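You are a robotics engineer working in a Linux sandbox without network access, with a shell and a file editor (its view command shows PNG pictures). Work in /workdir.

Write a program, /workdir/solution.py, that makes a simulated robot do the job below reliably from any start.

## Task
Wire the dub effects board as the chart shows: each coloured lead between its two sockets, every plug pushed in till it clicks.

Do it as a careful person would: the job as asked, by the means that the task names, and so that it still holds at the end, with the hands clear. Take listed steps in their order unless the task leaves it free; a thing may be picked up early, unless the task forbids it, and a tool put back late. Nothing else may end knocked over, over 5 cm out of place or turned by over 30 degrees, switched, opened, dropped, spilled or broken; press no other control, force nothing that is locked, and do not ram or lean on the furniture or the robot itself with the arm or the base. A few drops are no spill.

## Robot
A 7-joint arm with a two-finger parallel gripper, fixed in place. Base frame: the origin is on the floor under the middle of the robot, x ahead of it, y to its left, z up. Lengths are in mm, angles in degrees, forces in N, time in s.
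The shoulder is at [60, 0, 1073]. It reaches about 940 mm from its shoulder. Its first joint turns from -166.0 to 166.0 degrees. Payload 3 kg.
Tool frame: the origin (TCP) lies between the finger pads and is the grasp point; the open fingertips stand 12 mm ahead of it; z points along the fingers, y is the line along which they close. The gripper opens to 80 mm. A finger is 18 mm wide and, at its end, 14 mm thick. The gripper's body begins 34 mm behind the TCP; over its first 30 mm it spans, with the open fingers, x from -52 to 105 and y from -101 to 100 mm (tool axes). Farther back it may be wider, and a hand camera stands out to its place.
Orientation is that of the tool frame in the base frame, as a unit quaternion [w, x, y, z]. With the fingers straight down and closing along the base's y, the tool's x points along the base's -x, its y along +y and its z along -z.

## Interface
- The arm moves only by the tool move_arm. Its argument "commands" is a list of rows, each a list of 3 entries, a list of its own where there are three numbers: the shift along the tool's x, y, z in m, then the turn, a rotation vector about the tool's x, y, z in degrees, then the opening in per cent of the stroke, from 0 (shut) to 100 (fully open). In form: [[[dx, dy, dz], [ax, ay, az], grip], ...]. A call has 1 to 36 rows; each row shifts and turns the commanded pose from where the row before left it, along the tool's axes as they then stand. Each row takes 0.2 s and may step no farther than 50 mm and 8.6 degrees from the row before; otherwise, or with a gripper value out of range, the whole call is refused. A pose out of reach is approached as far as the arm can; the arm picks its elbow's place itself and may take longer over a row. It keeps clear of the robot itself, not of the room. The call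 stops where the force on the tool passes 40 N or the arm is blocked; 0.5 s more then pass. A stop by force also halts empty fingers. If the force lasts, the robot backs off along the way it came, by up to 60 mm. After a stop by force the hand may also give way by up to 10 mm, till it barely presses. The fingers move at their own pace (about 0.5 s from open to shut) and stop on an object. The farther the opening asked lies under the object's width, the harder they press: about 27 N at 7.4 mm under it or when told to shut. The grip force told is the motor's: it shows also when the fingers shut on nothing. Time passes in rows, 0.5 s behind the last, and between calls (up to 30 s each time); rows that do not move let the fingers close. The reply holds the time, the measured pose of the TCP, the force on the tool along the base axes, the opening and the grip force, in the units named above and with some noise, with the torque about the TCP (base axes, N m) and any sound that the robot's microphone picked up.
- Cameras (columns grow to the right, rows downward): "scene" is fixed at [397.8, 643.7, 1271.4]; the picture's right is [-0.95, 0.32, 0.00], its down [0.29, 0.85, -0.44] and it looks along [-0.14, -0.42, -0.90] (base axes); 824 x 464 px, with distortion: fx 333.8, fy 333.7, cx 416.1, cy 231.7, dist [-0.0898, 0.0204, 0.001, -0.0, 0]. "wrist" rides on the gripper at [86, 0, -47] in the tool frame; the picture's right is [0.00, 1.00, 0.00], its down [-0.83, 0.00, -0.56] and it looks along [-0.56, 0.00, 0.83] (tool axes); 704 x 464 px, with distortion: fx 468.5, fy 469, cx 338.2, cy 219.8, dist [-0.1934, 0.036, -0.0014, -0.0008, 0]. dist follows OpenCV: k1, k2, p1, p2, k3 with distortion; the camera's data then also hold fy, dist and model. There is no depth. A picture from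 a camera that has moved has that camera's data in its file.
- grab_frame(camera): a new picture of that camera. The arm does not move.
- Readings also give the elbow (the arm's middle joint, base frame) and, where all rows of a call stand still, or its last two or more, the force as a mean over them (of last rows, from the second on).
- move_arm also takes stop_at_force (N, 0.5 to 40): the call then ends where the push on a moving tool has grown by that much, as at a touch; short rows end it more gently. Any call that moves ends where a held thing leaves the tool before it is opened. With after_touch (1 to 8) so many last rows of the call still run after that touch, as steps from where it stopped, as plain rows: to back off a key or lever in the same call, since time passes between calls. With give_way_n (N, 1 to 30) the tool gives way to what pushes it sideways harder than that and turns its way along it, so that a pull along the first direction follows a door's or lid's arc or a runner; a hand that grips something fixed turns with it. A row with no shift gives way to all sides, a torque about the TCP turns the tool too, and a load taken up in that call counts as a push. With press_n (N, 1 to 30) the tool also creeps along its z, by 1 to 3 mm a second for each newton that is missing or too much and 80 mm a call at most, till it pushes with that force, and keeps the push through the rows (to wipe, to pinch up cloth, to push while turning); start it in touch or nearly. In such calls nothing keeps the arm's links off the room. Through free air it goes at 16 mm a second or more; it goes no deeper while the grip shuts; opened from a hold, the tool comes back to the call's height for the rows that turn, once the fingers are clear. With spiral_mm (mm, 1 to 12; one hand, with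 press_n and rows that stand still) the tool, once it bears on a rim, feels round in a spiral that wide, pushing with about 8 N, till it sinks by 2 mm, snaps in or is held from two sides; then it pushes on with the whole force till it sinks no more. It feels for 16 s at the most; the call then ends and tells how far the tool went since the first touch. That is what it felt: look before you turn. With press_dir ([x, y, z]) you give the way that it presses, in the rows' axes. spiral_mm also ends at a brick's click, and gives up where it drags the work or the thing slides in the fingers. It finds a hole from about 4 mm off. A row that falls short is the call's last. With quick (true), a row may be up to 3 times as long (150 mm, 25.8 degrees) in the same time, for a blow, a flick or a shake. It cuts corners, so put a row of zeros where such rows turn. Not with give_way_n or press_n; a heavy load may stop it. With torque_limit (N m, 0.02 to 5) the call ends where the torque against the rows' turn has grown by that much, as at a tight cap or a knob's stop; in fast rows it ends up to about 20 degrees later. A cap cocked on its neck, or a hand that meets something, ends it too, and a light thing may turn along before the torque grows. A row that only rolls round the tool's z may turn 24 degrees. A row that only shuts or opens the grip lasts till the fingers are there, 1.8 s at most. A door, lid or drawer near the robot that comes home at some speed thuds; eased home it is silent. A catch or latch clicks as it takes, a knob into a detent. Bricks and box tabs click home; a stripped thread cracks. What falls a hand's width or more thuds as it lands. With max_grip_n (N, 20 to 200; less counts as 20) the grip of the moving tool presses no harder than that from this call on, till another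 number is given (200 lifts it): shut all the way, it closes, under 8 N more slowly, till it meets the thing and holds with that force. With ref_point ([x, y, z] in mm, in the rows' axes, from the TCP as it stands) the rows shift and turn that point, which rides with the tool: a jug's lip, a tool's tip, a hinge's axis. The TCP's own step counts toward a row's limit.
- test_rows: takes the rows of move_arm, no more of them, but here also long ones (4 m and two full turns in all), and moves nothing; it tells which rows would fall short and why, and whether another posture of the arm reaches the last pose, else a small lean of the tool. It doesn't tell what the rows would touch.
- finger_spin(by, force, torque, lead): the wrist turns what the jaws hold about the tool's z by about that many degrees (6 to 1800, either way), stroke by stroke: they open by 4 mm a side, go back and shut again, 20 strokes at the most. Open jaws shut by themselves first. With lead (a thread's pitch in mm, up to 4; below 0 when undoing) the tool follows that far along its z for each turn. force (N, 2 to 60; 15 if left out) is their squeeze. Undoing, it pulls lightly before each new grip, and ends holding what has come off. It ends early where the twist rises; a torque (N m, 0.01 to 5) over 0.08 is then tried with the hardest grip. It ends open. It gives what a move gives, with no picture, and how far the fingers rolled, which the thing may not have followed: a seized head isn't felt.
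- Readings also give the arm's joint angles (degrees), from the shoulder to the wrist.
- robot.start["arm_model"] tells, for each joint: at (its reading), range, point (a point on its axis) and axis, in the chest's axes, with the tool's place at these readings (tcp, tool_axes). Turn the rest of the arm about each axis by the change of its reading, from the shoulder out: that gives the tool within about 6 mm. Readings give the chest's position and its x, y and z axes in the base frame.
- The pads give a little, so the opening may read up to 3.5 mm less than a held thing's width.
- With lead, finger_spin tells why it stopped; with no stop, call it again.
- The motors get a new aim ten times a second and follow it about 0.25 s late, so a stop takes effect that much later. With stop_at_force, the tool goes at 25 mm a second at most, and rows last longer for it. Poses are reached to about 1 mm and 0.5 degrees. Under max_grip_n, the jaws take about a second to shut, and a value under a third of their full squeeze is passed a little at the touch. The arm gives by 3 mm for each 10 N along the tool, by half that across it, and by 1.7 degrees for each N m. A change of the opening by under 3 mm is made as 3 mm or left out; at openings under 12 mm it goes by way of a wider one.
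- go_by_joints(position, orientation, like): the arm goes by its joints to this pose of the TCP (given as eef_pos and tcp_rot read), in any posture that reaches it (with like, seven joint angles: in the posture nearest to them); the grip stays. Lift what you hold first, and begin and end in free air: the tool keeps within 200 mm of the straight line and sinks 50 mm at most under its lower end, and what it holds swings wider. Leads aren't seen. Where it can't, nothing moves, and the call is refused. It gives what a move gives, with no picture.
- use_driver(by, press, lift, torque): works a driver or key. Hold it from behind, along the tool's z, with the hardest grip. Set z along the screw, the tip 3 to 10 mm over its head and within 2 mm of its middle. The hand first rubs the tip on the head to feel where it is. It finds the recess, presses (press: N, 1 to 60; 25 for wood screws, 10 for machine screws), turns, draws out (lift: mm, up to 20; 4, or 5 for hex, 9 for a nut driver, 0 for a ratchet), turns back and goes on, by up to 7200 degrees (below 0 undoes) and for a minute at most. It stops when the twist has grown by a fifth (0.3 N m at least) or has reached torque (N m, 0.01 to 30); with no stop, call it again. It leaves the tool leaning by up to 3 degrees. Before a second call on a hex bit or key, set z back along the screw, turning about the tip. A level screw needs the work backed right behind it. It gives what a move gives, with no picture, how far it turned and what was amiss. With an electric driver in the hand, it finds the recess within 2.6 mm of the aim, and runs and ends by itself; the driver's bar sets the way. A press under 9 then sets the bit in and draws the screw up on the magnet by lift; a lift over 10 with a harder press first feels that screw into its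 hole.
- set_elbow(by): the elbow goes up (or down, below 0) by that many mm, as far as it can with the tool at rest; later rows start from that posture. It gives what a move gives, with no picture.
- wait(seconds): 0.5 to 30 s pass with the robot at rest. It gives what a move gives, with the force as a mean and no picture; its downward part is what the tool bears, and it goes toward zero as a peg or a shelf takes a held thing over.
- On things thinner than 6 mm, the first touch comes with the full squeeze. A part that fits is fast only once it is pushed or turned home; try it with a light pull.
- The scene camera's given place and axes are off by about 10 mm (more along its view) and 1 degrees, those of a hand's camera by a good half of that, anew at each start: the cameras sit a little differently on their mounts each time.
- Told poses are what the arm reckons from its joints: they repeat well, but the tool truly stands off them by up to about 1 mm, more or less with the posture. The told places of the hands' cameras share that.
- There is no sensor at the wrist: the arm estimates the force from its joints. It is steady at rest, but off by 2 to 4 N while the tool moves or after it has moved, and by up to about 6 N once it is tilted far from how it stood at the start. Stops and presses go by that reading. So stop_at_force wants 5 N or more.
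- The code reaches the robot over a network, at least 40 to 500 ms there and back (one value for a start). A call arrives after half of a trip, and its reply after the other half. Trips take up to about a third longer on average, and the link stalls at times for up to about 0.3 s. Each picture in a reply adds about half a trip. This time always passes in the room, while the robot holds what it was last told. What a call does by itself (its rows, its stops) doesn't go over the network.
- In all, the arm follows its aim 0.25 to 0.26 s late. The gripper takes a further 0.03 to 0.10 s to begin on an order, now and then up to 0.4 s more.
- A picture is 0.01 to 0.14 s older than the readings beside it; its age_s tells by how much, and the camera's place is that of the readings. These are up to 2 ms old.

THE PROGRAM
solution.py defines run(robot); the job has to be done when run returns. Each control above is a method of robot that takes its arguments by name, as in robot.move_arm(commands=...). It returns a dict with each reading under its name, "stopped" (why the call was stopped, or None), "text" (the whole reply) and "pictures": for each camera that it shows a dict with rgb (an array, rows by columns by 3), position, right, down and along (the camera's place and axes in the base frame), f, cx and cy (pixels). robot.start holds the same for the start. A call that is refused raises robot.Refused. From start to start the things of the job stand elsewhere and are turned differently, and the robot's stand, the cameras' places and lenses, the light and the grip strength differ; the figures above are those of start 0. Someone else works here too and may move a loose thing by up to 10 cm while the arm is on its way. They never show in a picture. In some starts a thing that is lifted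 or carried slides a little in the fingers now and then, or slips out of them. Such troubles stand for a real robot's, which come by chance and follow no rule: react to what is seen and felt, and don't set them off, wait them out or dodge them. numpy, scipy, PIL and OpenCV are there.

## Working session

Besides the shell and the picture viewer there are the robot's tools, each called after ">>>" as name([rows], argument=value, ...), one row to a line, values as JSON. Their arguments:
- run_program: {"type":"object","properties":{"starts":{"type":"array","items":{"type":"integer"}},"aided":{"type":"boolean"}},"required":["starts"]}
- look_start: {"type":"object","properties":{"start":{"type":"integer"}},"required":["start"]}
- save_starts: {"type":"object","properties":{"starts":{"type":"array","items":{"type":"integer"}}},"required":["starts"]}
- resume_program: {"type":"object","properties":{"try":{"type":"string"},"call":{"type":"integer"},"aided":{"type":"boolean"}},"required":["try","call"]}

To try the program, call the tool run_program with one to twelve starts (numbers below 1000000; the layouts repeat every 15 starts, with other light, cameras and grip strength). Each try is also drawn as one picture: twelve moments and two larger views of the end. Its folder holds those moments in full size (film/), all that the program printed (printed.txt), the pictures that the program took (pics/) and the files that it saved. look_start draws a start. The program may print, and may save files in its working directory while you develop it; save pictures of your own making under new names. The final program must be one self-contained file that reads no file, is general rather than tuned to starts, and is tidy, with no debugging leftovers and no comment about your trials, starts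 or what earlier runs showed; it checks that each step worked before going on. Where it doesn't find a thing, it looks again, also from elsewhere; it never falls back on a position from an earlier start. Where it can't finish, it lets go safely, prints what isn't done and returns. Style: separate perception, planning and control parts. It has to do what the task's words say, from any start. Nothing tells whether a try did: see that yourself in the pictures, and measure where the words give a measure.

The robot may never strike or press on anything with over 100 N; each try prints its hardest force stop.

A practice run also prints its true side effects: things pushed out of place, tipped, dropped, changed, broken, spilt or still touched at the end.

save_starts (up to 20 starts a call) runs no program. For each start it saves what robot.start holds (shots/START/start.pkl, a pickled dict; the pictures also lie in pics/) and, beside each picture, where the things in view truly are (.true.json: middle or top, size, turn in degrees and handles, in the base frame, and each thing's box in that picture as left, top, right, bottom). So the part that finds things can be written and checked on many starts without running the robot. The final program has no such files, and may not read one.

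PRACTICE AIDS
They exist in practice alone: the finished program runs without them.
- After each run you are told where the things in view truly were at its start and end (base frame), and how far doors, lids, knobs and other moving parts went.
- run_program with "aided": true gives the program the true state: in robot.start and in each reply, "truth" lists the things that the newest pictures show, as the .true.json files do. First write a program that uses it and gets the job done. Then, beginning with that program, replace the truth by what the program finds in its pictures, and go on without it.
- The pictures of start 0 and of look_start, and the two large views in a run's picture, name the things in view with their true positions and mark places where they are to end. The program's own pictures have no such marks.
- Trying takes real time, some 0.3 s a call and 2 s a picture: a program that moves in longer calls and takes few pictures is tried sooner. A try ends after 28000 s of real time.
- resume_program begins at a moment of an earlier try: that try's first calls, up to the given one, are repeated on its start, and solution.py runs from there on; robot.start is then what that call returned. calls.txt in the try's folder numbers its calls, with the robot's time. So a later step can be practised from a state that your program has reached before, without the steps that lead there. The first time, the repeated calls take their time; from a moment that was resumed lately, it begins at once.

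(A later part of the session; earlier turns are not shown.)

```bash
cd /workdir && cat src/30_board.py src/35_chart.py src/40_plugs.py
```

```text
# --------------------------------------------------------------------- perception: the board

def pedal_colours(rgb):
    """How orange, purple and teal each pixel is: the FILTER, SIREN and ECHO pedals."""
    hue, sat, value = hue_sat_value(cv2.GaussianBlur(rgb, (0, 0), 0.8))
    lit = ramp(value, 0.04, 0.10)
    return np.dstack([near_hue(hue, 28, 12, 20) * ramp(sat, 0.55, 0.70) * lit,
                      near_hue(hue, 272, 25, 40) * ramp(sat, 0.20, 0.35) * lit,
                      near_hue(hue, 172, 25, 40) * ramp(sat, 0.30, 0.45) * lit])


def spot_board(view, z, near=None):
    """The board's rough pose from its three coloured pedals, and how well they fit (up to 1)."""
    cell, span = (5.0, 900.0) if near is None else (2.0, 320.0)
    middle = np.array([0.0, 0.0, z]) if near is None else np.array([near.at[0], near.at[1], z])
    yaws = np.arange(0, 360, 4.0) if near is None else near.yaw + np.arange(-12, 12.1, 1.0)
    steps = np.arange(-span, span + 1, cell)
    plan = view.unwarp(pedal_colours(view.rgb), grid(Board(middle, 0.0), steps, steps))
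    pivot = (len(steps) - 1) / 2
    size = (round(2 * PEDAL_HALF_WIDTH / cell) | 1, round((PEDAL_BACK - PEDAL_FRONT) / cell) | 1)
    pitch = round((PEDAL_U[2] - PEDAL_U[1]) / cell)
    best = (None, -1.0)
    for yaw in yaws:
        turned = cv2.warpAffine(plan, cv2.getRotationMatrix2D((pivot, pivot), yaw, 1.0), plan.shape[:2])
        cover = cv2.blur(turned, size)
        fit = (np.roll(cover[..., 0], pitch, 1) + cover[..., 1] + np.roll(cover[..., 2], -pitch, 1)) / 3
        row, column = np.unravel_index(np.argmax(fit), fit.shape)
        if fit[row, column] > best[1]:
            origin = Board(middle, yaw).point(steps[column] - PEDAL_U[2], steps[row] - (PEDAL_BACK + PEDAL_FRONT) / 2)
            best = (Board(origin, yaw), float(fit[row, column]))
    return best


MARK_CELL = 0.4
NUT_HEIGHT = 0.6
MARKS = np.array([(u, v, NUT_HEIGHT) for u, v in SOCKETS.values()] + [(u, v, 0.0) for u, v in DIALS])


def mark_patterns():
    """Pattern and mask of a socket (a dark hole in a nut) and of a dial (a light ring)."""
    patterns = []
    for outer, inner, shade in ((5.4, 0.0, lambda r: ramp(r, 2.9, 3.9)),
                                (11.5, 6.8, lambda r: np.exp(-((r - 9.1) / 0.8) ** 2) + 0.3 * ramp(r, 9, 10))):
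        steps = np.arange(-np.ceil(outer / MARK_CELL), np.ceil(outer / MARK_CELL) + 1) * MARK_CELL
        radius = np.hypot(*np.meshgrid(steps, steps))
        patterns.append((shade(radius).astype(np.float32), ((radius <= outer) & (radius >= inner)).astype(np.float32)))
    return patterns


def peak_of(surface):
    """The highest point of a surface to a fraction of a cell: (column, row), or None at its rim."""
    row, column = np.unravel_index(np.argmax(surface), surface.shape)
    if not (0 < row < surface.shape[0] - 1 and 0 < column < surface.shape[1] - 1):
        return None
    return np.array([index + 0.5 * (a - c) / min(a - 2 * b + c, -1e-6) for index, (a, b, c) in
                     ((column, surface[row, column - 1:column + 2]), (row, surface[row - 1:row + 2, column]))])


def find_marks(view, board, common, single):
    """{mark: pixel} of the sockets and dials, `common` off as a whole and `single` off each."""
    grey = cv2.cvtColor(view.rgb, cv2.COLOR_RGB2GRAY).astype(np.float32)
    reach, patterns, matches = round((common + single) / MARK_CELL), mark_patterns(), []
    for index, (u, v, height) in enumerate(MARKS):
        pattern, mask = patterns[index >= len(SOCKETS)]
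        half = reach + len(pattern) // 2
        steps = np.arange(-half, half + 1) * MARK_CELL
        patch = view.unwarp(grey, grid(board, u + steps, v + steps, height))
        match = np.nan_to_num(cv2.matchTemplate(patch, pattern, cv2.TM_CCOEFF_NORMED, mask=mask), posinf=0, neginf=0)
        matches.append(np.where(np.abs(match) > 1, 0, match))
    near = round(single / MARK_CELL)
    window = np.ones((near | 1, near | 1), np.uint8)
    votes = sum(cv2.dilate(np.maximum(match, 0) ** 4, window) for match in matches)
    votes = cv2.GaussianBlur(votes, (0, 0), near / 3)[near:2 * reach + 1 - near, near:2 * reach + 1 - near]
    row, column = np.unravel_index(np.argmax(votes), votes.shape)
    found = {}
    for index, match in enumerate(matches):
        part = match[row:row + 2 * near + 1, column:column + 2 * near + 1]
        peak = peak_of(part)
        if peak is not None and part.max() > 0.75:
            offset = (peak + [column, row] - reach) * MARK_CELL
            pixel = view.pixels(board.world(MARKS[index] + [*offset, 0]))
            if view.inside(pixel, 15):
                found[index] = pixel
    return found


def calibrate(views, board):
    """The board's pose and the camera's true mount, fitted to the marks in several views.

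    Also returns the number of views in which enough marks agree with the fit.
    """
    fit = np.r_[np.zeros(6), board.at, board.yaw]
    spread = np.array([8, 8, 8, 0.015, 0.015, 0.015])
    good_views = 0
    for common, single in ((22, 5), (6, 2.5), (0.8, 1.6)):
        seen = [(view, find_marks(view.remount(fit[:6]), Board(fit[6:9], fit[9]), common, single)) for view in views]
        seen = [(view, MARKS[list(marks)], np.array(list(marks.values()))) for view, marks in seen if len(marks) >= 4]
        if not seen:
            return board, np.zeros(6), 0

        def misses(x):
            return [view.remount(x[:6]).pixels(Board(x[6:9], x[9]).world(marks)) - pixels for view, marks, pixels in seen]

        def residuals(x):
            return np.r_[np.concatenate(misses(x)).ravel(), 0.5 * x[:6] / spread]

        for scale in (common / 2, 0.6):
            fit = least_squares(residuals, fit, loss="soft_l1" if scale > 1 else "cauchy", f_scale=scale,
                                x_scale=np.r_[spread, 8, 8, 8, 1]).x
        good_views = sum(np.sum(np.linalg.norm(miss, axis=1) < 2.0) >= 5 for miss in misses(fit))
    for view in views:
        view.remount(fit[:6])
    return Board(fit[6:9], fit[9]), fit[:6], int(good_views)


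# --------------------------------------------------------------------- perception: the chart

LEAD_HUES = {"red": (4, 10, 16), "yellow": (52, 9, 16), "green": (131, 14, 24), "blue": (220, 12, 20)}


def diagram_pixels(view, places):
    """Where places (u, v) show in the chart's plan of the board; None if the plan isn't in view."""
    blobs = []
    for mask in np.moveaxis(pedal_colours(view.rgb), 2, 0):
        solid = cv2.morphologyEx(np.uint8(mask > 0.5), cv2.MORPH_OPEN, np.ones((3, 3), np.uint8))
        rims = cv2.findContours(solid, cv2.RETR_EXTERNAL, cv2.CHAIN_APPROX_NONE)[0]
        rim = max(rims, key=cv2.contourArea, default=None)
        if rim is None or cv2.contourArea(rim) < 800:
            return None
        rays = view.rays(rim[:, 0]) @ view.axes
        blobs.append(rays[:, :2] / rays[:, 2:])
    along = unit(blobs[2].mean(0) - blobs[0].mean(0))
    across = np.array([along[1], -along[0]])
    plan, seen = [], []
    for u, blob in zip(PEDAL_U[1:], blobs):
        for side in (-1, 1):
            for end, v in ((-1, PEDAL_FRONT), (1, PEDAL_BACK)):
                plan.append((u + side * (PEDAL_HALF_WIDTH - 2), v - 2 * end))
                seen.append(blob[np.argmax(blob @ (side * along + end * across))])
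    mapping = cv2.findHomography(np.array(plan, float), np.array(seen))[0]
    if mapping is None:
        return None
    rays = np.column_stack([places, np.ones(len(places))]) @ mapping.T
    return view.pixels(view.at + (rays / rays[:, 2:]) @ view.axes.T)


def read_chart(view):
    """{colour: its two sockets} from the dots in the chart's plan; None unless it reads clearly."""
    pixels = diagram_pixels(view, np.array(list(SOCKETS.values()), float))
    if pixels is None or not view.inside(pixels, 10).all():
        return None
    dots = sample(cv2.medianBlur(view.rgb, 5), pixels)
    hue, sat, value = (part[0] for part in hue_sat_value(dots[None]))
    lit = value > 0.45 * value.max()
    marked = {colour: lit & (sat > 0.4) & (np.abs(wrap(hue - middle)) < widest)
              for colour, (middle, _, widest) in LEAD_HUES.items()}
    marked["white"] = lit & (sat < 0.3) & (value > 0.75 * value.max())
    wiring = {colour: [name for name, on in zip(SOCKETS, marked[colour]) if on] for colour in COLOURS}
    return wiring if all(len(pair) == 2 for pair in wiring.values()) else None

# --------------------------------------------------------------------- perception: the plugs

def lead_mask(view, colour):
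    """How much each pixel looks like this lead, from 0 to 1."""
    if colour not in view.masks:
        rgb = cv2.GaussianBlur(view.rgb, (0, 0), 0.7)
        hue, sat, value = hue_sat_value(rgb)
        if colour == "white":
            light = np.log(cv2.GaussianBlur(rgb.min(axis=2).astype(np.float32), (0, 0), 0.8) + 12)
            relief = cv2.morphologyEx(light, cv2.MORPH_TOPHAT, np.ones((61, 61), np.uint8))
            around = cv2.resize(cv2.medianBlur(cv2.resize(np.uint8(light * 40), None, fx=0.25, fy=0.25), 21),
                                light.shape[::-1]) / 40
            mask = ramp(np.minimum(relief, light - around), 0.06, 0.20) * ramp(sat, 0.27, 0.19) * ramp(value, 0.15, 0.3)
        else:
            least = 0.48 if colour == "yellow" else 0.38
            mask = near_hue(hue, *LEAD_HUES[colour]) * ramp(sat, least, least + 0.14) * ramp(value, 0.03, 0.08)
        view.masks[colour] = mask
    return view.masks[colour]


# Points of a plug's outline: along its sides as (distance from the tip, radius), round the
# barrel's shoulder and round the tip as angles from the middle.
SIDES = np.array([(s, BARREL_RADIUS) for s in (32.5, 35, 37.5, 41, 45, 50, 55, 60)]
                 + [(68, 4.3), (72, 3.9), (76, 3.5)] + [(s, PIN_RADIUS) for s in (4, 8, 12, 16, 20)])
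SHOULDER_ANGLES = np.array([-58, -44, -32, 32, 44, 58])
TIP_ANGLES = np.array([-40, -20, 0, 20, 40])
BARREL, BOOT, PIN, SHOULDER, TIP = range(5)
OUTLINE_PART = np.array(2 * (8 * [BARREL] + 3 * [BOOT] + 5 * [PIN]) + 6 * [SHOULDER] + 5 * [TIP])


def outline(view, tips, axes):
    """The outlines of plugs (n of them) in a picture: pixels and outward steps of 1 mm, (n, k, 2)."""
    tips, axes = tips[:, None], axes[:, None]
    offset = view.at - tips
    ahead = np.sum(offset * axes, -1, keepdims=True)
    away = np.maximum(np.linalg.norm(offset - ahead * axes, axis=-1, keepdims=True), 1.1 * BARREL_RADIUS)
    facing = unit(offset - ahead * axes)
    side = np.cross(axes, facing)
    s, radius = SIDES[:, :1], SIDES[:, 1:]
    points, normals = [], []
    for sign in (1, -1):
        normals.append(radius / away * facing + sign * np.sqrt(1 - (radius / away) ** 2) * side)
        points.append(tips - s * axes + radius * normals[-1])
    half = np.where(ahead + PIN_LENGTH < 0, 1.0, -1.0)
    angles = SHOULDER_ANGLES[:, None]
    rim = (BARREL_RADIUS - 0.4) * (half * cosd(angles) * facing + sind(angles) * side)
    points.append(tips - (PIN_LENGTH + 0.4) * axes + rim)
    outward = np.cross(half * cosd(angles) * side - sind(angles) * facing, view.at - points[-1])
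    normals.append(unit(outward * np.sign(np.sum(outward * axes, -1, keepdims=True))))
    ball = tips - PIN_RADIUS * axes
    onward = unit(np.cross(unit(view.at - ball), side))
    onward *= np.sign(np.sum(onward * axes, -1, keepdims=True))
    normals.append(cosd(TIP_ANGLES[:, None]) * onward + sind(TIP_ANGLES[:, None]) * side)
    points.append(ball + PIN_RADIUS * normals[-1])
    points, normals = np.concatenate(points, 1), np.concatenate(normals, 1)
    pixels = view.pixels(points)
    return pixels, view.pixels(points + normals) - pixels


def plug_fit(views, colour, tips, axes, margin):
    """How well plugs fit the lead's colour, up to 1: coloured `margin` inside the outline, not outside."""
    total, seen = np.zeros(len(tips)), np.zeros(len(tips))
    for view in views:
        mask = lead_mask(view, colour)
        pixels, outward = outline(view, tips, axes)
        inner, outer = sample(mask, pixels - margin * outward), sample(mask, pixels + margin * outward)
        contrast = inner * (1 - outer)
        core = sample(mask, view.pixels(tips[:, None] - np.arange(35, 62, 5.0)[:, None] * axes[:, None])).mean(1)
        parts = [contrast[:, OUTLINE_PART == part].mean(1) for part in (BARREL, BOOT, SHOULDER)]
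        bare_pin = 1 - np.maximum(inner, outer)[:, OUTLINE_PART == PIN].mean(1)
        shown = view.inside(pixels[:, OUTLINE_PART == BARREL], 2).all(1)
        total += shown * core * (0.45 * parts[0] + 0.2 * parts[1] + 0.25 * parts[2] + 0.1 * bare_pin)
        seen += shown
    return total / np.maximum(seen, min(2, len(views)))


def polish_plug(views, colour, plug, floor, flat=False):
    """The best fit near a rough plug, by a search that narrows step by step."""
    random = np.random.default_rng(0)
    middle, axis = plug.middle, plug.axis
    freedom = np.array([1.0, 1.0, 0.0 if flat else 1.0])
    for spread in np.geomspace(4.0, 0.25, 12):
        middles = middle + random.normal(0, spread, (160, 3)) * freedom
        axes = unit(axis + random.normal(0, spread / 18, (160, 3)) * freedom)
        middles[:, 2] = np.maximum(middles[:, 2], floor - 2)
        fits = plug_fit(views, colour, middles + PLUG_MIDDLE * axes, axes, np.clip(spread, 1.0, 2.5))
        best = np.argsort(-fits)[:10]
        middle, axis = middles[best].mean(0), unit(axes[best].mean(0))
    tip = middle + PLUG_MIDDLE * axis
    return Plug(tip, axis, float(plug_fit(views, colour, tip[None], axis[None], 2.0)[0]))


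def thickness(view, colour):
    """Each pixel's distance to the edge of the lead's colour, as an angle of view (rad)."""
    solid = cv2.morphologyEx(np.uint8(lead_mask(view, colour) > 0.45), cv2.MORPH_CLOSE, np.ones((3, 3), np.uint8))
    return cv2.GaussianBlur(cv2.distanceTransform(solid, cv2.DIST_L2, 5), (0, 0), 1.0) / view.focal[0]


def barrel_spots(views, colour, heights, allowed):
    """Points at which the views show something of the colour that is as thick as a barrel."""
    maps = [thickness(view, colour) for view in views]
    spots = []
    for view, thick in zip(views, maps):
        ridge = (thick >= cv2.dilate(thick, np.ones((7, 7), np.uint8))) & (thick > 0.008)
        pixels = np.argwhere(ridge)[:, ::-1]
        if not len(pixels):
            continue
        points = np.stack([view.on_level(pixels, z) for z in heights], 1)
        fit, seen = np.zeros(points.shape[:2]), np.zeros(points.shape[:2])
        for other, other_thick in zip(views, maps):
            there = other.pixels(points)
            radius = sample(other_thick, there) * ((points - other.at) @ other.axes[:, 2])
            fit += ramp(radius, 3.0, 6.3) * ramp(radius, 12.0, 9.0)
            seen += other.inside(there, 4)
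        fit = fit / np.maximum(seen, min(2, len(views))) * allowed(points)
        fit -= 0.0005 * np.arange(len(heights))
        spots += [(row.max(), line[row.argmax()]) for row, line in zip(fit, points) if row.max() > 0.55]
    chosen = []
    for _, point in sorted(spots, key=lambda spot: -spot[0]):
        if all(np.linalg.norm(point - other) > 12 for other in chosen):
            chosen.append(point)
    return chosen[:24]


def sphere_directions(count):
    z = 1 - (np.arange(count) + 0.5) * 2 / count
    yaw = np.arange(count) * 137.508
    return np.column_stack([np.sqrt(1 - z * z) * cosd(yaw), np.sqrt(1 - z * z) * sind(yaw), z])


def find_plugs(views, colour, table_z, allowed=lambda points: 1.0, flat=False):
    """The plugs of a colour that the views show, best first. `flat` ones lie on the table.

    One view is enough for flat plugs; any other pose takes two views from different places.
    """
    floor = table_z + BARREL_RADIUS
    heights = [floor] if flat else floor + np.arange(0, 150, 3.0)
    directions = np.array([level(yaw) for yaw in range(0, 360, 10)]) if flat else sphere_directions(220)
    axes = np.tile(directions, (3, 1))
    reach = PLUG_MIDDLE + np.repeat([-7.0, 0.0, 7.0], len(directions))[:, None]
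    rough = []
    for spot in barrel_spots(views, colour, heights, allowed):
        fits = plug_fit(views, colour, spot + reach * axes, axes, 2.5)
        for _ in range(2):
            best = np.argmax(fits)
            rough.append(Plug(spot + reach[best] * axes[best], axes[best], fits[best]))
            fits[axes @ axes[best] > 0.3] = 0
    rough = sorted((plug for plug in rough if plug.score > 0.3), key=lambda plug: -plug.score)[:10]
    plugs = []
    for plug in sorted((polish_plug(views, colour, plug, floor, flat) for plug in rough), key=lambda plug: -plug.score):
        if plug.score > 0.5 and all(np.linalg.norm(plug.middle - other.middle) > 13 for other in plugs):
            plugs.append(plug)
    return plugs


def edges_near(view, plug, reach):
    """The strongest edge within `reach` of each outline point: its pixel, normal and clearness."""
    pixels, outward = (part[0] for part in outline(view, plug.tip[None], plug.axis[None]))
    normals, scale = unit(outward), np.median(np.linalg.norm(outward, axis=1))
    width = reach * scale + 1.0
    steps = np.arange(-np.ceil(width) - 2.5, np.ceil(width) + 2.6, 0.5)
    along = normals[:, ::-1] * [1, -1] * 0.5 * scale
    lines = pixels[:, None] + steps[:, None] * normals[:, None]

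    def change_in(image):
        profile = sum(sample(image, lines + shift * along[:, None]) for shift in (-1, 0, 1)) / 3
        return np.linalg.norm(profile[:, 4:] - profile[:, :-4], axis=2)

    change, steps, each = change_in(view.smooth), steps[2:-2], np.arange(len(pixels))
    peaks = (change[:, 3:-3] >= change[:, 4:-2]) & (change[:, 3:-3] >= change[:, 2:-4])
    best = 3 + np.argmax(peaks * change[:, 3:-3] * np.exp(-0.7 * (steps[3:-3] / width) ** 2), axis=1)
    clear = ramp(change[each, best], 0.15, 0.8) * peaks.any(axis=1) * view.inside(pixels, 4)
    change = change_in(view.linear)     # blur mixes light, so only here is an edge steepest at its true place
    best += np.argmax([change[each, best + k] for k in range(-2, 3)], axis=0) - 2
    a, b, c = (change[each, best + k] for k in (-1, 0, 1))
    offset = steps[best] + 0.25 * np.clip((a - c) / np.minimum(a - 2 * b + c, -1e-9), -1, 1)
    return pixels + offset[:, None] * normals, normals, clear


def fit_edges(views, plug, expected, shown=1.0):
    """The plug whose outline lies on the edges in the views, and the share of edges that agree.

    `expected` gives what else is known of the plug, as misses in standard deviations.
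    """
    across = np.array(normals_of(plug.axis))

    def plug_of(x):
        axis = unit(plug.axis + x[3:] @ across / 30)
        return Plug(plug.middle + x[:3] + PLUG_MIDDLE * axis, axis, plug.score)

    def misses(x):
        guess = plug_of(x)
        return np.concatenate([np.sum((outline(view, guess.tip[None], guess.axis[None])[0][0] - found) * normals, axis=1)
                               for view, (found, normals, _) in zip(views, edges)])

    def residuals(x):
        miss = misses(x)
        return np.r_[weights * miss / np.sqrt(1 + (miss / tolerance) ** 2) / 0.7, expected(plug_of(x)), x / 8]

    x = np.zeros(5)
    for reach, tolerance in ((1.6, 3.0), (1.0, 1.5), (0.5, 1.0)):
        edges = [edges_near(view, plug_of(x), reach) for view in views]
        weights = np.concatenate([clear * shown for _, _, clear in edges])
        x = least_squares(residuals, x, method="lm", max_nfev=60).x
    agreeing = np.sum(weights * (np.abs(misses(x)) < 1.2)) / np.sum(shown * np.ones((len(views), len(OUTLINE_PART))))
    return plug_of(x), float(agreeing)


def plug_again(view, colour, plug):
    """A plug's place from a closer view, its height and dip being known; None if it isn't there."""
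    def as_before(guess):
        return [(guess.middle[2] - plug.middle[2]) / 0.7, (guess.axis[2] - plug.axis[2]) / 0.02]

    found, agreeing = fit_edges([view], polish_plug([view], colour, plug, -np.inf, flat=True), as_before)
    return found if agreeing > 0.3 and found.score > 0.25 else None


def held_plug(views, colour):
    """The plug between the fingers, from views in the tool frame that differ in their background."""
    swing, reach, offset = (a.ravel() for a in np.meshgrid(np.arange(-32, 116, 3.0), np.arange(38, 70, 1.0),
                                                           np.arange(-11, 11.1, 1.0)))
    axes = np.column_stack([sind(swing), 0 * swing, cosd(swing)])
    tips = GRIP_POINT + reach[:, None] * axes + offset[:, None] * axes[:, ::-1] * [1, 0, -1]
    front = np.r_[SIDES[:, 0], SIDES[:, 0], np.zeros(11)] < 40
    pixels, outward = outline(views[0], tips, axes)
    pixels, outward, parts = pixels[:, front], outward[:, front], OUTLINE_PART[front]
    contrasts = []
    for view in views:
        inner, outer = (sample(view.smooth, pixels + margin * outward) for margin in (-0.7, 0.7))
        contrasts.append(ramp(np.linalg.norm(inner - outer, axis=2), 0.2, 2.0) ** 0.7)
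    contrast = (np.mean(contrasts, axis=0) + np.min(contrasts, axis=0)) / 2
    fit = sum(weight * contrast[:, parts == part].mean(1)
              for part, weight in ((BARREL, 0.25), (SHOULDER, 0.25), (PIN, 0.35), (TIP, 0.15)))
    if colour != "white":
        mask = sum(lead_mask(view, colour) for view in views) / len(views)
        coloured = sample(mask, pixels - outward) * (1 - sample(mask, pixels + outward))
        fit += 0.5 * coloured[:, (parts == BARREL) | (parts == SHOULDER)].mean(1)

    def between_pads(guess):
        return [guess.at(51.0)[1] / 0.7, guess.axis[1] / 0.02]

    found = []
    for _ in range(4):
        best = np.argmax(fit)
        plug, agreeing = fit_edges(views, Plug(tips[best], axes[best]), between_pads, front * 1.0)
        found.append(Plug(plug.tip, plug.axis, agreeing + 0.3 * fit[best]))
        fit[(np.linalg.norm(tips - tips[best], axis=1) < 4) & (np.abs(swing - swing[best]) < 9)] = 0
    return max(found, key=lambda plug: plug.score)
```

```bash
cd /workdir && cat src/50_sockets.py src/60_plan.py src/70_arm.py
```

```text
def standing_plug(board, socket, height=0.0):
    """A plug upright in a socket, `height` above home."""
    return Plug(board.socket(socket) + UP * (height - PIN_LENGTH), -UP)


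def height_in_socket(views, board, socket, colour):
    """How far above home a plug of this colour stands in the socket; None if none is seen there."""
    home = standing_plug(board, socket)
    heights = np.arange(-2.0, PIN_LENGTH - 4, 0.5)
    tips, axes = home.tip + heights[:, None] * UP, np.tile(-UP, (len(heights), 1))
    fits = [plug_fit([view], colour, tips, axes, 1.2) for view in views]
    best = int(np.argmax([fit.max() for fit in fits]))
    return float(heights[np.argmax(fits[best])]) if fits[best].max() > 0.5 else None


def looks_empty(views, board, socket):
    """Whether any view shows the socket's open hole."""
    return any(list(SOCKETS).index(socket) in find_marks(view, board, 0.8, 1.6) for view in views)


# ----------------------------------------------------------------------------------- planning

# The board's solid parts: u from, u to, v from, v to, top.
BLOCKS = ([(-PLATE_HALF_WIDTH, PLATE_HALF_WIDTH, PLATE_FRONT, PLATE_BACK, PLATE_TOP),
           (-MIXER_HALF_WIDTH, MIXER_HALF_WIDTH, MIXER_FRONT, MIXER_BACK, 0)]
          + [(u - PEDAL_HALF_WIDTH, u + PEDAL_HALF_WIDTH, PEDAL_FRONT, PEDAL_BACK, 0) for u in PEDAL_U]
          + [(u - SWITCH_RADIUS, u + SWITCH_RADIUS, SWITCH_V - SWITCH_RADIUS, SWITCH_V + SWITCH_RADIUS, SWITCH_HEIGHT)
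             for u in PEDAL_U])
# A plug as a row of balls: distance from the tip, radius.
PLUG_BALLS = np.array([(s, PIN_RADIUS) for s in (3, 9, 15, 21, 27)] + [(s, BARREL_RADIUS) for s in (35, 42, 50, 58)]
                      + [(s, BOOT_RADIUS) for s in (67, 73, 79, 84)])
CORD_STUB = np.array([(s, BOOT_RADIUS) for s in (92, 100)])


def above_ground(board, points, margin=0.0):
    """How high points are over the table, the board and the chart, each grown sideways by `margin`."""
    u, v, height = np.moveaxis(board.local(points), -1, 0)
    ground = TABLE_TOP + np.maximum(v - CHART_FOOT, 0) * CHART_SLOPE * (np.abs(u) < CHART_HALF_WIDTH)
    for left, right, front, back, top in BLOCKS:
        within = (u > left - margin) & (u < right + margin) & (v > front - margin) & (v < back + margin)
        ground = np.where(within, np.maximum(ground, top), ground)
    return height - ground


def from_plugs(plugs, points, balls=PLUG_BALLS):
    """The least distance between the points and the plugs."""
    return min((np.min(cdist(points, plug.at(balls[:, 0])) - balls[:, 1]) for plug in plugs), default=np.inf)


def clutter(views, points):
    """The share of the points that show a lead."""
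    return float(np.mean([np.max([view.unwarp(lead_mask(view, colour), points) for colour in COLOURS], axis=0)
                          for view in views]))


def face(xs, ys, z):
    return np.array([(x, y, z) for x in xs for y in ys], float)


def finger_ends(opening, inner=None):
    """Points of the fingers' end faces in the tool frame, reaching in to `inner` if it is given."""
    ys = np.linspace(opening / 2 if inner is None else inner, opening / 2 + FINGER_THICKNESS, 5)
    return face(np.linspace(-FINGER_HALF_WIDTH, FINGER_HALF_WIDTH, 5), np.r_[ys, -ys], FINGER_END)


def hand_points(opening):
    """Points all over the side of the hand that faces the work, in the tool frame."""
    flanks = [face((-FINGER_HALF_WIDTH, 0, FINGER_HALF_WIDTH), np.array([-1, 1]) * (opening / 2 + 16 - z / 4), z)
              for z in (4, -4, -12, -20, -28)]
    body = [face(np.linspace(x0, x1, int((x1 - x0) / 7) + 2), np.linspace(-half, half, int(half / 3.5) + 2), z)
            for x0, x1, half, z in HAND_FACES]
    return np.concatenate([finger_ends(opening)] + flanks + body)


def wrist_angle(pose):
    """About where the last joint stands at this pose."""
    return WRIST_MIDDLE + wrap(heading(pose.at - SHOULDER_AT) + 180.0 - pose.yaw - WRIST_MIDDLE)


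def wrist_strain(pose):
    """By how many degrees the last joint would be too near its stop."""
    return max(0.0, abs(wrist_angle(pose) - WRIST_MIDDLE) - WRIST_PLAY)


def turning_path(start, goal, wrist):
    """Poses along a straight line that turn the way the last joint, now at `wrist`, has room to."""
    now = wrist + wrap(wrist_angle(start) - wrist)
    spin = now - wrist_angle(goal) + wrap(heading(goal.at - SHOULDER_AT) - heading(start.at - SHOULDER_AT))
    return [Pose(start.at + part * (goal.at - start.at),
                 tool_axes(start.yaw + part * spin, start.lean + part * (goal.lean - start.lean)))
            for part in np.linspace(0, 1, int(abs(spin) // 60) + 2)[1:]]


def view_pose(target, yaw, lean, distance):
    """The tool's pose at which its camera looks at the target from this distance."""
    axes = tool_axes(yaw, lean)
    return Pose(target - axes @ (CAMERA_AT + distance * CAMERA_LOOKS), axes)


@dataclass
class Grasp:
    pose: Pose
    opening: float
    cost: float


def plan_grasp(board, plug, others, views=(), failed=()):
    """The best grasp across the barrel with the camera on the pin's side; None if there's no room."""
    dip = float(np.degrees(np.arcsin(-plug.axis[2])))
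    skews = (0, -8, 8, -16, 16, -24, 24) if dip < 65 else range(-180, 180, 20)
    others = [other for other in others if np.linalg.norm(other.middle - plug.middle) < 170]
    best = None
    for skew, station, spare in product(skews, (52, 55, 49), (14, 7)):
        slant = min(abs(skew), 24) * (dip < 65)
        opening = 2 * BARREL_RADIUS / cosd(slant) + 2 * FINGER_HALF_WIDTH * sind(slant) / cosd(slant) + spare
        pose = Pose(plug.at(station) + 4 * UP, tool_axes(heading(plug.axis) + skew, max(min(dip + 3, 0), -35)))
        hand = hand_points(opening)
        too_low = 1.2 - above_ground(board, pose.world(hand), 2.0).min()
        if too_low > 4.5:
            continue
        pose = pose.shifted(UP * max(too_low, 0.0))
        room = from_plugs(others, pose.world(hand))
        cost = (abs(skew) / (10 if dip < 65 else 90) + abs(station - 52) / 6 + 0.5 * (spare < 10) + wrist_strain(pose) / 3
                + max(too_low - 2.5, 0) + max(3 - room, 0) * 1.5
                + 3 * sum(np.linalg.norm(pose.at - before.at) < 5 and abs(wrap(pose.yaw - before.yaw)) < 12 for before in failed))
        if views:
            cost += 12 * clutter(views, pose.world(finger_ends(opening, BARREL_RADIUS + 4) - [0, 0, CORD_RADIUS]))
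        if room > -2 and (best is None or cost < best.cost):
            best = Grasp(pose, opening, cost)
    return best


UPRIGHT = Plug(GRIP_POINT + 52 * UP, UP)       # a well held plug in the tool frame


def sits_well(held):
    """Whether the held plug lies deep enough between the pads to be swung and pushed."""
    grip = held.at(held.reach)
    return 46.5 < held.reach < 61 and -20 < held.swing < 98 and abs(grip[0]) < 9.5 and grip[2] < 8.7


# A held plug is swung upright along this course. Each step gives its swing in the tool and the
# tool's lean; together they set how steeply the plug points at the wall.
PIVOT_SWINGS = (-4, 8, 25, 40, 60, 75, 100)
PIVOT_LEANS = (-20, -10, 0, 10, 20, 25, 25)
WALL_U, WALL_V, WALL_DEPTH = PEDAL_U[-1] + PEDAL_HALF_WIDTH, -35.0, 7.0


def pivot_path(board, held, side):
    """Poses that keep the held plug's tip on the outer pedal's wall while the hand goes over it."""
    inward, grip = level(board.inward(side)), held.at(held.reach)
    ball = board.point(side * WALL_U, WALL_V, -WALL_DEPTH) - inward * (PIN_RADIUS - 1)
    poses = []
    for swing in np.linspace(held.swing, PIVOT_SWINGS[0], int(held.swing // 8) + 3):
        lean = np.interp(swing, PIVOT_SWINGS, PIVOT_LEANS)
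        axes = tool_axes(board.inward(side), lean)
        axis = axes @ [sind(swing), 0, cosd(swing)]
        poses.append(Pose(ball - axis * (held.reach - PIN_RADIUS) - axes @ grip, axes))
    return poses


def over_socket(board, socket, held, yaw, height):
    """The tool's pose at which the held plug stands upright with its tip `height` over the socket."""
    axes = tool_axes(yaw, held.swing)
    return Pose(board.socket(socket) + UP * height - axes @ held.tip, axes)


def plan_push(board, socket, held, standing, side, failed=()):
    """The yaw at which the hand has most room to push the held plug home; None if there is none."""
    hand, options = hand_points(RELEASE_OPENING), []
    for twist in range(-165, 181, 15):
        yaw = board.inward(side) + twist
        pose = over_socket(board, socket, held, yaw, -PIN_LENGTH)
        points = pose.world(hand)
        room = min(from_plugs(standing, points), above_ground(board, points, 2.0).min() - 2)
        cost = (abs(twist) / 60 + max(4 - room, 0) + 0.08 * max(6 - from_plugs(standing, points, CORD_STUB), 0)
                + wrist_strain(pose) / 3 + sum(abs(wrap(yaw - before)) < 25 for before in failed))
        if room > -2:
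            options.append((cost, yaw))
    return min(options)[1] if options else None


def plan_anchor(sockets, lies):
    """Which socket to take first, and the side to which the rest of the lead is then laid out."""
    return min(product(sockets, (-1, 1)), key=lambda choice: 40 * (choice[1] != lies)
               + 4 * max(0, 50 - choice[1] * SOCKETS[choice[0]][0]) - 0.1 * choice[1] * SOCKETS[choice[0]][0])


def plan_resting_place(board, side, anchor, others, views):
    """A pose over a free part of the table at which to put a plug down, within its cord's reach."""
    options = []
    for u, v, outward in product((235, 260, 290, 320), range(-50, 111, 20), (0, 45)):
        pose = Pose(board.point(side * u, v, TABLE_TOP), tool_axes(board.yaw - 90 + side * outward))
        patch = pose.world(face(np.arange(-30, 56, 8), np.arange(-32, 33, 8), -CORD_RADIUS))
        stretch = 0 if anchor is None else max(np.linalg.norm(pose.at - board.socket(anchor)) - 210, 0)
        options.append((u / 200 + abs(v) / 300 + stretch / 10 + max(20 - from_plugs(others, patch), 0) / 5
                        + (30 * clutter(views, patch) if views else 0) + wrist_strain(pose), len(options), pose))
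    return min(options)[2]


# --------------------------------------------------------------------------- control: the arm

class Setback(Exception):
    """A step didn't work. The job goes on from what the pictures then show."""


class Arm:
    """Moves the tool through poses, keeping track of the pose that it was last told to hold."""

    MOST_ROWS = 36

    def __init__(self, robot):
        self.robot = robot
        self.reading = robot.start
        self.aim = self.pose
        self.opening = self.gap
        self.mount = np.zeros(6)
        self.heard = ""

    @property
    def pose(self):
        w, x, y, z = self.reading["tcp_rot"]
        return Pose(np.array(self.reading["eef_pos"], float), Rotation.from_quat([x, y, z, w]).as_matrix())

    @property
    def push(self):
        """How hard the tool bears down."""
        return float(self.reading["contact_force"][2])

    @property
    def gap(self):
        return float(self.reading["finger_gap"])

    @property
    def joints(self):
        return self.reading["joint angles"]

    def steps(self, poses, step, swing):
        """The way from the aim through the poses, in steps of `step` mm and `swing` degrees at most."""
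        way = [self.aim]
        for goal in poses:
            start = way[-1]
            spin = Rotation.from_matrix(start.axes.T @ goal.axes).as_rotvec()
            count = np.ceil(max(np.linalg.norm(goal.at - start.at) / step, np.degrees(np.linalg.norm(spin)) / swing, 1))
            way += [Pose(start.at + part * (goal.at - start.at), start.axes @ Rotation.from_rotvec(part * spin).as_matrix())
                    for part in np.arange(1, count + 1) / count]
        return way[1:]

    def send(self, way, **options):
        """One call along the way; False if something stopped the tool or it fell short."""
        rows = [[(start.local(end.at) / 1000).tolist(),
                 Rotation.from_matrix(start.axes.T @ end.axes).as_rotvec(degrees=True).tolist(),
                 min(self.opening / 0.8, 100.0)] for start, end in zip([self.aim] + way, way)]
        self.reading = self.robot.move_arm(commands=rows, **options)
        self.heard += str(self.reading.get("heard") or "")
        there = not self.reading["stopped"] and np.linalg.norm(self.pose.at - way[-1].at) < 12
        self.aim = way[-1] if there and "press_n" not in options else self.pose
        return there

    def move(self, *poses, step=40.0, swing=8.0, **options):
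        way = self.steps(poses, step, swing)
        return all(self.send(way[first:first + self.MOST_ROWS], **options) for first in range(0, len(way), self.MOST_ROWS))

    def rise(self, by, **options):
        return self.move(self.aim.shifted(UP * by), **options)

    def glide(self, *poses, step):
        """Go through the poses with a gentle start and stop, so that a hanging lead doesn't swing."""
        fine, way, done = self.steps(poses, 1.0, 7.0 / step), [], 0.0
        while done < len(fine):
            done += min(step, step * (len(way) + 1) / 6, np.sqrt(step / 3 * (len(fine) - done)) + 0.3)
            way.append(fine[int(np.clip(done - 1, 0, len(fine) - 1))])
        return self.move(*way, step=45.0, swing=8.5)

    def path_to(self, goal, z):
        """Poses that lead up to the height z, across, and down to the goal."""
        start = self.aim.raised_to(z)
        return [start, *turning_path(start, goal.raised_to(z), self.joints[6]), goal]

    def travel(self, goal, z, **options):
        return self.move(*self.path_to(goal, z), goal, **options)

    def rest(self, rows=1, **options):
        return self.send([self.aim] * rows, **options)

    def open_to(self, gap):
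        self.opening = gap
        self.rest()

    def raise_elbow(self):
        """Bring an elbow that has swung far to the side back up; the tool stays where it is."""
        if abs(self.joints[2]) > 35:
            with suppress(self.robot.Refused):
                self.reading = self.robot.set_elbow(by=150)
                self.aim = self.pose

    def look(self, camera="wrist"):
        picture = self.robot.grab_frame(camera=camera)["pictures"][camera]
        return View(picture, self.mount if camera == "wrist" else np.zeros(6))
```

```bash
cd /workdir && cat src/80_hand.py src/90_job.py
```

```text
# ------------------------------------------------------------------- control: handling a plug

# Heights of the TCP over the board's top.
LOW_CARRY, OVER_LOOPS, FREE_TRAVEL, LEAD_HANGS, LEAD_CLEARS_BOARD = 80, 150, 210, 360, 430


class Hand:
    """The steps of handling a plug. Each checks its outcome and raises Setback if it isn't right."""

    def __init__(self, arm, board):
        self.arm, self.board = arm, board

    def z(self, height):
        return self.board.at[2] + height

    def go(self, goal):
        """Travel with an empty hand."""
        if not self.arm.travel(goal, self.z(FREE_TRAVEL)):
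            raise Setback("the arm didn't get there")

    def view(self, target, turned, lean, distance):
        """A picture of the target, from the robot's side of it but for `turned` degrees."""
        self.go(view_pose(target, self.board.yaw - 90 + turned, lean, distance))
        return self.arm.look()

    def check_carried(self, arrived=True):
        if not 12.0 < self.arm.gap < 15.3:
            raise Setback("the fingers don't hold just a plug's barrel")
        if not arrived:
            raise Setback("the plug's way was blocked")

    def carry(self, goal, height):
        self.check_carried(self.arm.travel(goal, self.z(height), step=25))

    def measure_grip(self, colour, rise):
        """The held plug in the tool frame, from pictures at two or, in doubt, three heights."""
        views = [self.arm.look().seen_from(self.arm.pose)]
        for _ in range(2):
            self.check_carried(self.arm.rise(rise, step=15))
            views.append(self.arm.look().seen_from(self.arm.pose))
            held = held_plug(views, colour)
            if held.score > 1.0:
                break
        if held.score < 0.6:
            raise Setback("the held plug isn't seen clearly")
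        return held

    def hover(self, grasp, height):
        """A close picture from above the grasp."""
        self.arm.opening = grasp.opening
        above = grasp.pose.shifted(UP * height)
        if np.linalg.norm((above.at - self.arm.aim.at)[:2]) > 25:
            self.go(above)
        elif not self.arm.travel(above, self.arm.aim.at[2]):
            raise Setback("the arm didn't get there")
        return self.arm.look()

    def pick(self, grasp):
        """Lower the fingers round the plug, shut them and lift it off."""
        arm = self.arm
        arm.move(grasp.pose, step=6, stop_at_force=12)
        if arm.pose.at[2] > grasp.pose.at[2] + 5:
            raise Setback("something is in the fingers' way")
        arm.open_to(0.0)
        self.check_carried()
        self.check_carried(arm.rise(40, step=15))

    def swing_upright(self, held, side, height):
        """Turn the plug between the pads by easing its tip against the outer pedal's wall."""
        arm, path = self.arm, pivot_path(self.board, held, side)
        outward = -level(self.board.inward(side))
        self.carry(path[0].shifted(12 * outward + 30 * UP), height)
        self.check_carried(arm.move(path[0].shifted(12 * outward), step=15))
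        self.check_carried(arm.move(*path, step=3, swing=3))
        self.check_carried(arm.move(arm.aim.shifted(10 * outward), arm.aim.shifted(10 * outward + 15 * UP), step=8))

    def lay_out(self, socket, side, aside):
        """Let the lead hang, then bring the plug over its socket so that the other one lands on the table."""
        arm, board = self.arm, self.board
        u, v = SOCKETS[socket]
        axes = tool_axes(board.inward(side))
        landing = Pose(board.point(side * max(side * u + 190, 250), v + aside, LEAD_HANGS - 20), axes)
        here = np.sign(board.local(arm.aim.at)[0])
        if here == side:
            path = arm.path_to(landing.shifted(20 * UP), self.z(OVER_LOOPS + 50))
            path = [path[0], *turning_path(path[0], path[-1], arm.joints[6])]
        else:
            start = Pose(board.point(here * 220, WALL_V, LEAD_CLEARS_BOARD), tool_axes(arm.aim.yaw))
            across = Pose(board.point(side * 220, WALL_V, LEAD_CLEARS_BOARD), axes)
            path = [start, *turning_path(start, across, arm.joints[6]), landing]
        self.check_carried(arm.glide(*path, step=22))
        self.check_carried(arm.rest(3))
        self.check_carried(arm.glide(landing.shifted(-40 * UP), Pose(board.point(u, v, OVER_LOOPS - 15), axes), step=15))

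    def plug_in(self, socket, held, yaw):
        """Feed the pin into the socket and push it home."""
        arm = self.arm

        def at(height):
            return over_socket(self.board, socket, held, yaw, height)

        self.check_carried(arm.travel(at(45), arm.aim.at[2], step=20))
        self.check_carried(arm.move(at(5), step=8, stop_at_force=10))
        arm.heard = ""
        if not arm.move(at(-8), step=3, stop_at_force=10):
            self.check_carried()
            arm.rest(5, press_n=20, spiral_mm=5)
            if arm.pose.at[2] > at(-6).at[2]:
                raise Setback("the pin didn't find the socket")
        self.push_home(at(-PIN_LENGTH).at[2])

    def push_home(self, home_z):
        """Push straight down till the plug clicks; the arm gives, so the aim goes beyond `home_z`."""
        arm = self.arm
        for z in home_z - np.arange(2.0, 16.0, 2.5):
            if "snap" in arm.heard or arm.push > 30 or above_ground(self.board, arm.pose.at) < FINGER_END + 5:
                break
            if z < arm.aim.at[2]:
                arm.rise(z - arm.aim.at[2], step=4, stop_at_force=30)
        arm.rise(0.3 * max(arm.push - 3, 0))
        if "snap" not in arm.heard:
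            raise Setback("the plug didn't click")

    def take_standing(self, socket, height, yaw):
        """Grip a plug that stands in a socket."""
        arm = self.arm
        arm.opening = RELEASE_OPENING
        self.go(over_socket(self.board, socket, UPRIGHT, yaw, height + 50))
        if not arm.move(over_socket(self.board, socket, UPRIGHT, yaw, height - PIN_LENGTH), step=5, stop_at_force=12):
            raise Setback("something is in the fingers' way")
        arm.open_to(0.0)
        self.check_carried()

    def withdraw(self):
        """Rise clear of the leads; where one hangs on the hand, turn the hand out from under it."""
        arm = self.arm
        for twist in (0, 30, -60, 0):
            if twist:
                arm.move(Pose(arm.aim.at - 10 * UP, turn(UP, twist) @ arm.aim.axes), step=5, stop_at_force=10)
            if arm.move(arm.aim.raised_to(self.z(FREE_TRAVEL)), step=25, stop_at_force=7):
                break
        arm.raise_elbow()

    def release(self):
        """Let go of a standing plug; returns a close picture of it."""
        self.arm.open_to(RELEASE_OPENING)
        self.arm.rise(70, step=10, stop_at_force=10)
        view = self.arm.look()
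        self.withdraw()
        return view

    def put_down(self, place, height):
        """Carry whatever the fingers hold to a place on the table, and leave it there."""
        arm = self.arm
        arm.move(arm.aim.raised_to(self.z(height)), step=20, stop_at_force=15)
        arm.travel(place.shifted(85 * UP), self.z(height), step=20)
        arm.move(place.shifted(18 * UP), step=8, stop_at_force=6)
        arm.open_to(45.0)
        arm.rise(60, step=15)


# ------------------------------------------------------------------------------------ the job

# Views, as (u, v, turned, lean, distance), that fix the board and the hand camera's mount.
SURVEY_VIEWS = ((0, 40, 0, -28, 230), (-60, 40, 55, 0, 260), (0, 40, 0, 14, 260), (60, 40, -55, 0, 260))
# Places (u, v) round which lost leads are looked for.
SEARCH_PLACES = ((-330, 0), (330, 0), (0, 20), (-520, 0), (520, 0), (-400, 160), (400, 160), (0, -150))
TRIES_PER_LEAD, ROUNDS = 10, 3


class Job:
    """Keeps track of which plugs are home, and chooses the next step from that and from what it sees."""

    def __init__(self, robot):
        self.arm = Arm(robot)
        self.board = self.hand = None
        self.wiring = {}
        self.home = set()           # sockets whose plug has clicked
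        self.loose = {}             # socket: how far above home its plug stands
        self.last_seen = {}         # colour: where a free plug of it was
        self.views, self.others = [], []    # the last look round, and the other plugs that it showed
        self.failed_grasps, self.failed_pushes = [], {socket: [] for socket in SOCKETS}

    # ---- finding things

    def find_board(self):
        """Fix the board's pose and the hand camera's mount, starting from the scene camera's picture."""
        arm = self.arm
        arm.opening = 80.0
        for attempt in range(4):
            board, fit = spot_board(arm.look("scene"), USUAL_TOP_HEIGHT)
            if fit < 0.3:
                arm.move(Pose(turn(UP, 25) @ arm.aim.at, turn(UP, 25) @ arm.aim.axes).raised_to(1050))
                continue
            views = [Hand(arm, board).view(board.point(0, 20), 15 * attempt, -15, 350)]
            board, _ = spot_board(views[0], USUAL_TOP_HEIGHT, board)
            for u, v, turned, lean, distance in SURVEY_VIEWS:
                pose = view_pose(board.point(u, v), board.yaw - 90 + turned, lean, distance + 20 * attempt)
                arm.move(pose, pose)
                views.append(arm.look())
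            board, mount, good_views = calibrate(views, board)
            if good_views >= 3:
                self.board, self.hand, arm.mount = board, Hand(arm, board), mount
                return
        raise Setback("the board wasn't found")

    def find_wiring(self):
        """Read the chart until two pictures agree."""
        readings = []
        for u, distance in product((0, 50, -50, 130, -130), (400, 440)):
            wiring = read_chart(self.hand.view(self.board.point(u, 330, 80), 0, 32, distance))
            if wiring and wiring in readings:
                self.wiring = wiring
                return
            readings.append(wiring)
        raise Setback("the chart couldn't be read")

    def standing(self, but=None):
        return [standing_plug(self.board, socket, self.loose.get(socket, 0.0))
                for socket in self.home | set(self.loose) if socket != but]

    def free_plugs(self, views, colour, flat=False):
        """The plugs of a colour that the views show outside the sockets."""
        taken = np.array([plug.middle for plug in self.standing()]).reshape(-1, 3)

        def possible(points):
            apart = np.linalg.norm(points[..., None, :2] - taken[:, :2], axis=-1).min(axis=-1, initial=np.inf)
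            return (above_ground(self.board, points, 4.0 * flat) > BARREL_RADIUS - 3) & (apart > 11)

        count = 2 - sum(socket in self.home or socket in self.loose for socket in self.wiring[colour])
        plugs = find_plugs(views, colour, self.board.table_z, possible, flat) if count else []
        return [plug for plug in plugs if possible(plug.middle)][:count + (colour == "white")]

    def find_leads(self):
        """Note where each lead lies; returns the colours, those next to the board first."""
        for side in (-1, 1):
            view = self.hand.view(self.board.point(side * 350, 0, TABLE_TOP), -10 * side, -12, 390)
            for colour in COLOURS:
                for plug in self.free_plugs([view], colour, flat=True)[:1]:
                    if plug.score > self.last_seen.get(colour, Plug(None, None)).score:
                        self.last_seen[colour] = plug
        self.last_seen = {colour: plug.middle for colour, plug in self.last_seen.items()}
        return sorted(COLOURS, key=lambda c: abs(self.board.local(self.last_seen[c])[0]) if c in self.last_seen else np.inf)

    def look_round(self, colour, place, turned):
        """Two pictures of a place; returns the colour's plugs there and notes all the others."""
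        place = np.array([place[0], place[1], self.board.table_z])
        self.arm.opening = 80.0
        self.views = [self.hand.view(place, turned + half, -8, 340) for half in (-35, 35)]
        found = {each: self.free_plugs(self.views, each) for each in COLOURS}
        self.others = self.standing() + [plug for each in COLOURS if each != colour for plug in found[each]]
        return [fit_edges(self.views, plug, lambda guess: [])[0] for plug in found[colour]]

    def choose_plug(self, colour, anchor):
        """A free plug of the colour that can be grasped, with its grasp; None if there is none."""
        places = [self.last_seen[colour]] if colour in self.last_seen else []
        if anchor:
            places += [self.board.point(np.sign(SOCKETS[anchor][0]) * 200, SOCKETS[anchor][1]), self.board.socket(anchor)]
        else:
            places += [self.board.point(u, v) for u, v in SEARCH_PLACES]
        for place in places:
            plugs = self.look_round(colour, place, 20 * (len(self.failed_grasps) % 3) - 20 * bool(self.failed_grasps))
            options = []
            for plug in plugs:
                others = self.others + [other for other in plugs if other is not plug]
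                grasp = plan_grasp(self.board, plug, others, self.views, self.failed_grasps)
                if grasp:
                    options.append((grasp.cost + 8 * (1 - plug.score), len(options), plug, grasp, others))
            if options:
                _, _, plug, grasp, self.others = min(options)
                return plug, grasp
            if plugs and anchor:
                break
        return None

    # ---- handling one plug

    def pick_up(self, colour, plug, grasp):
        """Check from close by that the plug is still there, then take it."""
        self.last_seen[colour] = plug.middle
        try:
            for height in (110, 35):
                view = self.hand.hover(grasp, height)
                plug = plug_again(view, colour, plug)
                if plug is None:
                    raise Setback("the plug isn't where it was seen")
                if height > 100:
                    close_view = view
                grasp = plan_grasp(self.board, plug, self.others, [close_view], self.failed_grasps) or grasp
            self.hand.hover(grasp, 25)
            self.hand.pick(grasp)
        except Setback:
            self.failed_grasps.append(grasp.pose)
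            raise
        return self.hand.measure_grip(colour, 25)

    def stand_upright(self, colour, held, side, height):
        """Swing the plug until it points along the fingers."""
        for _ in range(3):
            if not sits_well(held):
                raise Setback("the plug sits badly in the fingers")
            if held.swing < 13:
                return held
            self.hand.swing_upright(held, side, height)
            held, height = self.hand.measure_grip(colour, 25), 0
        raise Setback("the plug doesn't stay upright")

    def insert(self, colour, socket, held, side):
        """Bring the upright plug over the socket, look at it once more, push it home and let go."""
        hand = self.hand
        for attempt in range(3):
            yaw = plan_push(self.board, socket, held, self.standing(), side, self.failed_pushes[socket])
            if yaw is None:
                raise Setback("the hand has no room at the socket")
            hand.carry(over_socket(self.board, socket, held, yaw, 75), OVER_LOOPS - 15)
            held = self.stand_upright(colour, hand.measure_grip(colour, 25), side, OVER_LOOPS)
            yaw = plan_push(self.board, socket, held, self.standing(), side, self.failed_pushes[socket]) or yaw
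            try:
                hand.carry(over_socket(self.board, socket, held, yaw, 80), OVER_LOOPS - 15)
                hand.plug_in(socket, held, yaw)
            except Setback:
                self.failed_pushes[socket].append(yaw)
                hand.check_carried(self.arm.rise(60, step=8))
                continue
            return self.let_go_in(colour, socket)
        raise Setback("the plug didn't go in")

    def let_go_in(self, colour, socket):
        self.home.add(socket)
        self.loose.pop(socket, None)
        self.judge([self.hand.release()], colour, socket)

    def judge(self, views, colour, socket):
        """Bring the record of a socket in line with the pictures, where they are clear."""
        height = height_in_socket(views, self.board, socket, colour)
        if height is not None and (height > 3.0 or socket not in self.home):
            self.home.discard(socket)
            self.loose[socket] = height
        elif height is None and looks_empty(views, self.board, socket):
            self.home.discard(socket)
            self.loose.pop(socket, None)

    def grip_in(self, socket, side):
        """Grip the plug that stands in a socket; returns it in the tool frame, and the yaw."""
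        yaw = plan_push(self.board, socket, UPRIGHT, self.standing(but=socket), side, self.failed_pushes[socket])
        if yaw is None:
            raise Setback("the hand has no room at the socket")
        self.failed_pushes[socket].append(yaw)
        self.hand.take_standing(socket, self.loose.get(socket, 0.0), yaw)
        return yaw

    def press_in(self, colour, socket):
        """Push home a plug that stands in its socket without having clicked."""
        yaw = self.grip_in(socket, np.sign(SOCKETS[socket][0] - 1))
        self.arm.heard = ""
        try:
            self.hand.push_home(over_socket(self.board, socket, UPRIGHT, yaw, -PIN_LENGTH).at[2])
        except Setback:
            self.pull_out(socket)
            raise
        self.let_go_in(colour, socket)

    def pull_out(self, socket):
        self.arm.rise(60, step=5)
        self.hand.check_carried()
        self.home.discard(socket)
        self.loose.pop(socket, None)

    def anchor_lead(self, colour, held, lies, attempt):
        """Lay the lead out and put its first plug in."""
        socket, side = plan_anchor(self.wiring[colour], lies)
        aside = (0, 50, -40)[attempt % 3]
        self.hand.lay_out(socket, side, aside)
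        self.last_seen[colour] = self.board.point(SOCKETS[socket][0] + side * 190, SOCKETS[socket][1] + aside)
        self.insert(colour, socket, held, side)

    def next_step(self, colour, attempt):
        """Put one more plug of the lead in."""
        sockets = self.wiring[colour]
        for socket in sockets:
            if socket in self.loose:
                return self.press_in(colour, socket)
        anchor = next((socket for socket in sockets if socket in self.home), None)
        choice = self.choose_plug(colour, anchor)
        if choice is None and anchor is None:
            raise Setback("no plug of the lead can be grasped")
        if choice is None:      # the free plug is out of reach: start the lead afresh from its other end
            side = np.sign(SOCKETS[anchor][0] - 1)
            self.grip_in(anchor, side)
            self.pull_out(anchor)
            return self.anchor_lead(colour, UPRIGHT, side, attempt)
        u = self.board.local(choice[0].middle)[0]
        on_board = abs(u) < WALL_U
        side = np.sign(SOCKETS[anchor][0] - 1 if anchor and on_board else u)
        held = self.pick_up(colour, *choice)
        if on_board and not anchor:
            raise Setback("the lead lies on the board")
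        held = self.stand_upright(colour, held, side, OVER_LOOPS if on_board else LOW_CARRY)
        if anchor:
            self.insert(colour, next(socket for socket in sockets if socket != anchor), held, side)
        else:
            self.anchor_lead(colour, held, side, attempt)

    def recover(self, colour):
        """After a setback: put down what the fingers hold, rise, and see what the sockets hold."""
        arm, board = self.arm, self.board
        anchor = next((socket for socket in self.wiring[colour] if socket in self.home), None)
        u = board.local(arm.pose.at)[0]
        if arm.opening == 0 and arm.gap > 2:
            on_board = abs(u) < WALL_U
            place = plan_resting_place(board, np.sign(SOCKETS[anchor][0] - 1 if anchor and on_board else u), anchor,
                                       self.others, self.views)
            self.hand.put_down(place, LOW_CARRY if not on_board else OVER_LOOPS if anchor else LEAD_HANGS)
            self.last_seen[colour] = place.at
        elif arm.opening == 0:
            self.last_seen[colour] = arm.pose.at
            arm.open_to(RELEASE_OPENING)
        self.hand.withdraw()
        if abs(u) < WALL_U or "pop" in arm.heard:
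            self.inspect()

    def inspect(self):
        """Look at all the sockets from three sides."""
        self.arm.opening, self.arm.heard = 80.0, ""
        views = [self.hand.view(self.board.point(u, 40), turned, 10, 350) for u, turned in ((-60, 50), (0, 0), (60, -50))]
        for colour, sockets in self.wiring.items():
            for socket in sockets:
                self.judge(views, colour, socket)

    # ---- the whole

    def unfinished(self):
        return [colour for colour in COLOURS if not self.wiring or not self.home.issuperset(self.wiring[colour])]

    def wire(self, colour):
        self.failed_grasps = []
        for attempt in range(TRIES_PER_LEAD):
            if colour not in self.unfinished():
                return
            try:
                self.next_step(colour, attempt)
            except Setback as setback:
                print(f"{colour} lead: {setback}; going on from there")
                with suppress(Setback):
                    self.recover(colour)

    def do(self):
        self.find_board()
        self.find_wiring()
        order = self.find_leads()
        for _ in range(ROUNDS):
            for colour in order:
                self.wire(colour)
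            self.inspect()
            if not self.unfinished():
                return

    def stand_clear(self):
        arm = self.arm
        if arm.opening == 0:
            arm.open_to(RELEASE_OPENING)
        arm.move(arm.aim.raised_to(USUAL_TOP_HEIGHT + FREE_TRAVEL + 50), step=20)


def run(robot):
    job = Job(robot)
    try:
        job.do()
    except (Setback, robot.Refused) as trouble:
        print(f"Stopped: {trouble}")
    job.stand_clear()
    left = job.unfinished()
    print(f"Not done: the {', '.join(left)} lead" if left else "All five leads are wired.")
```

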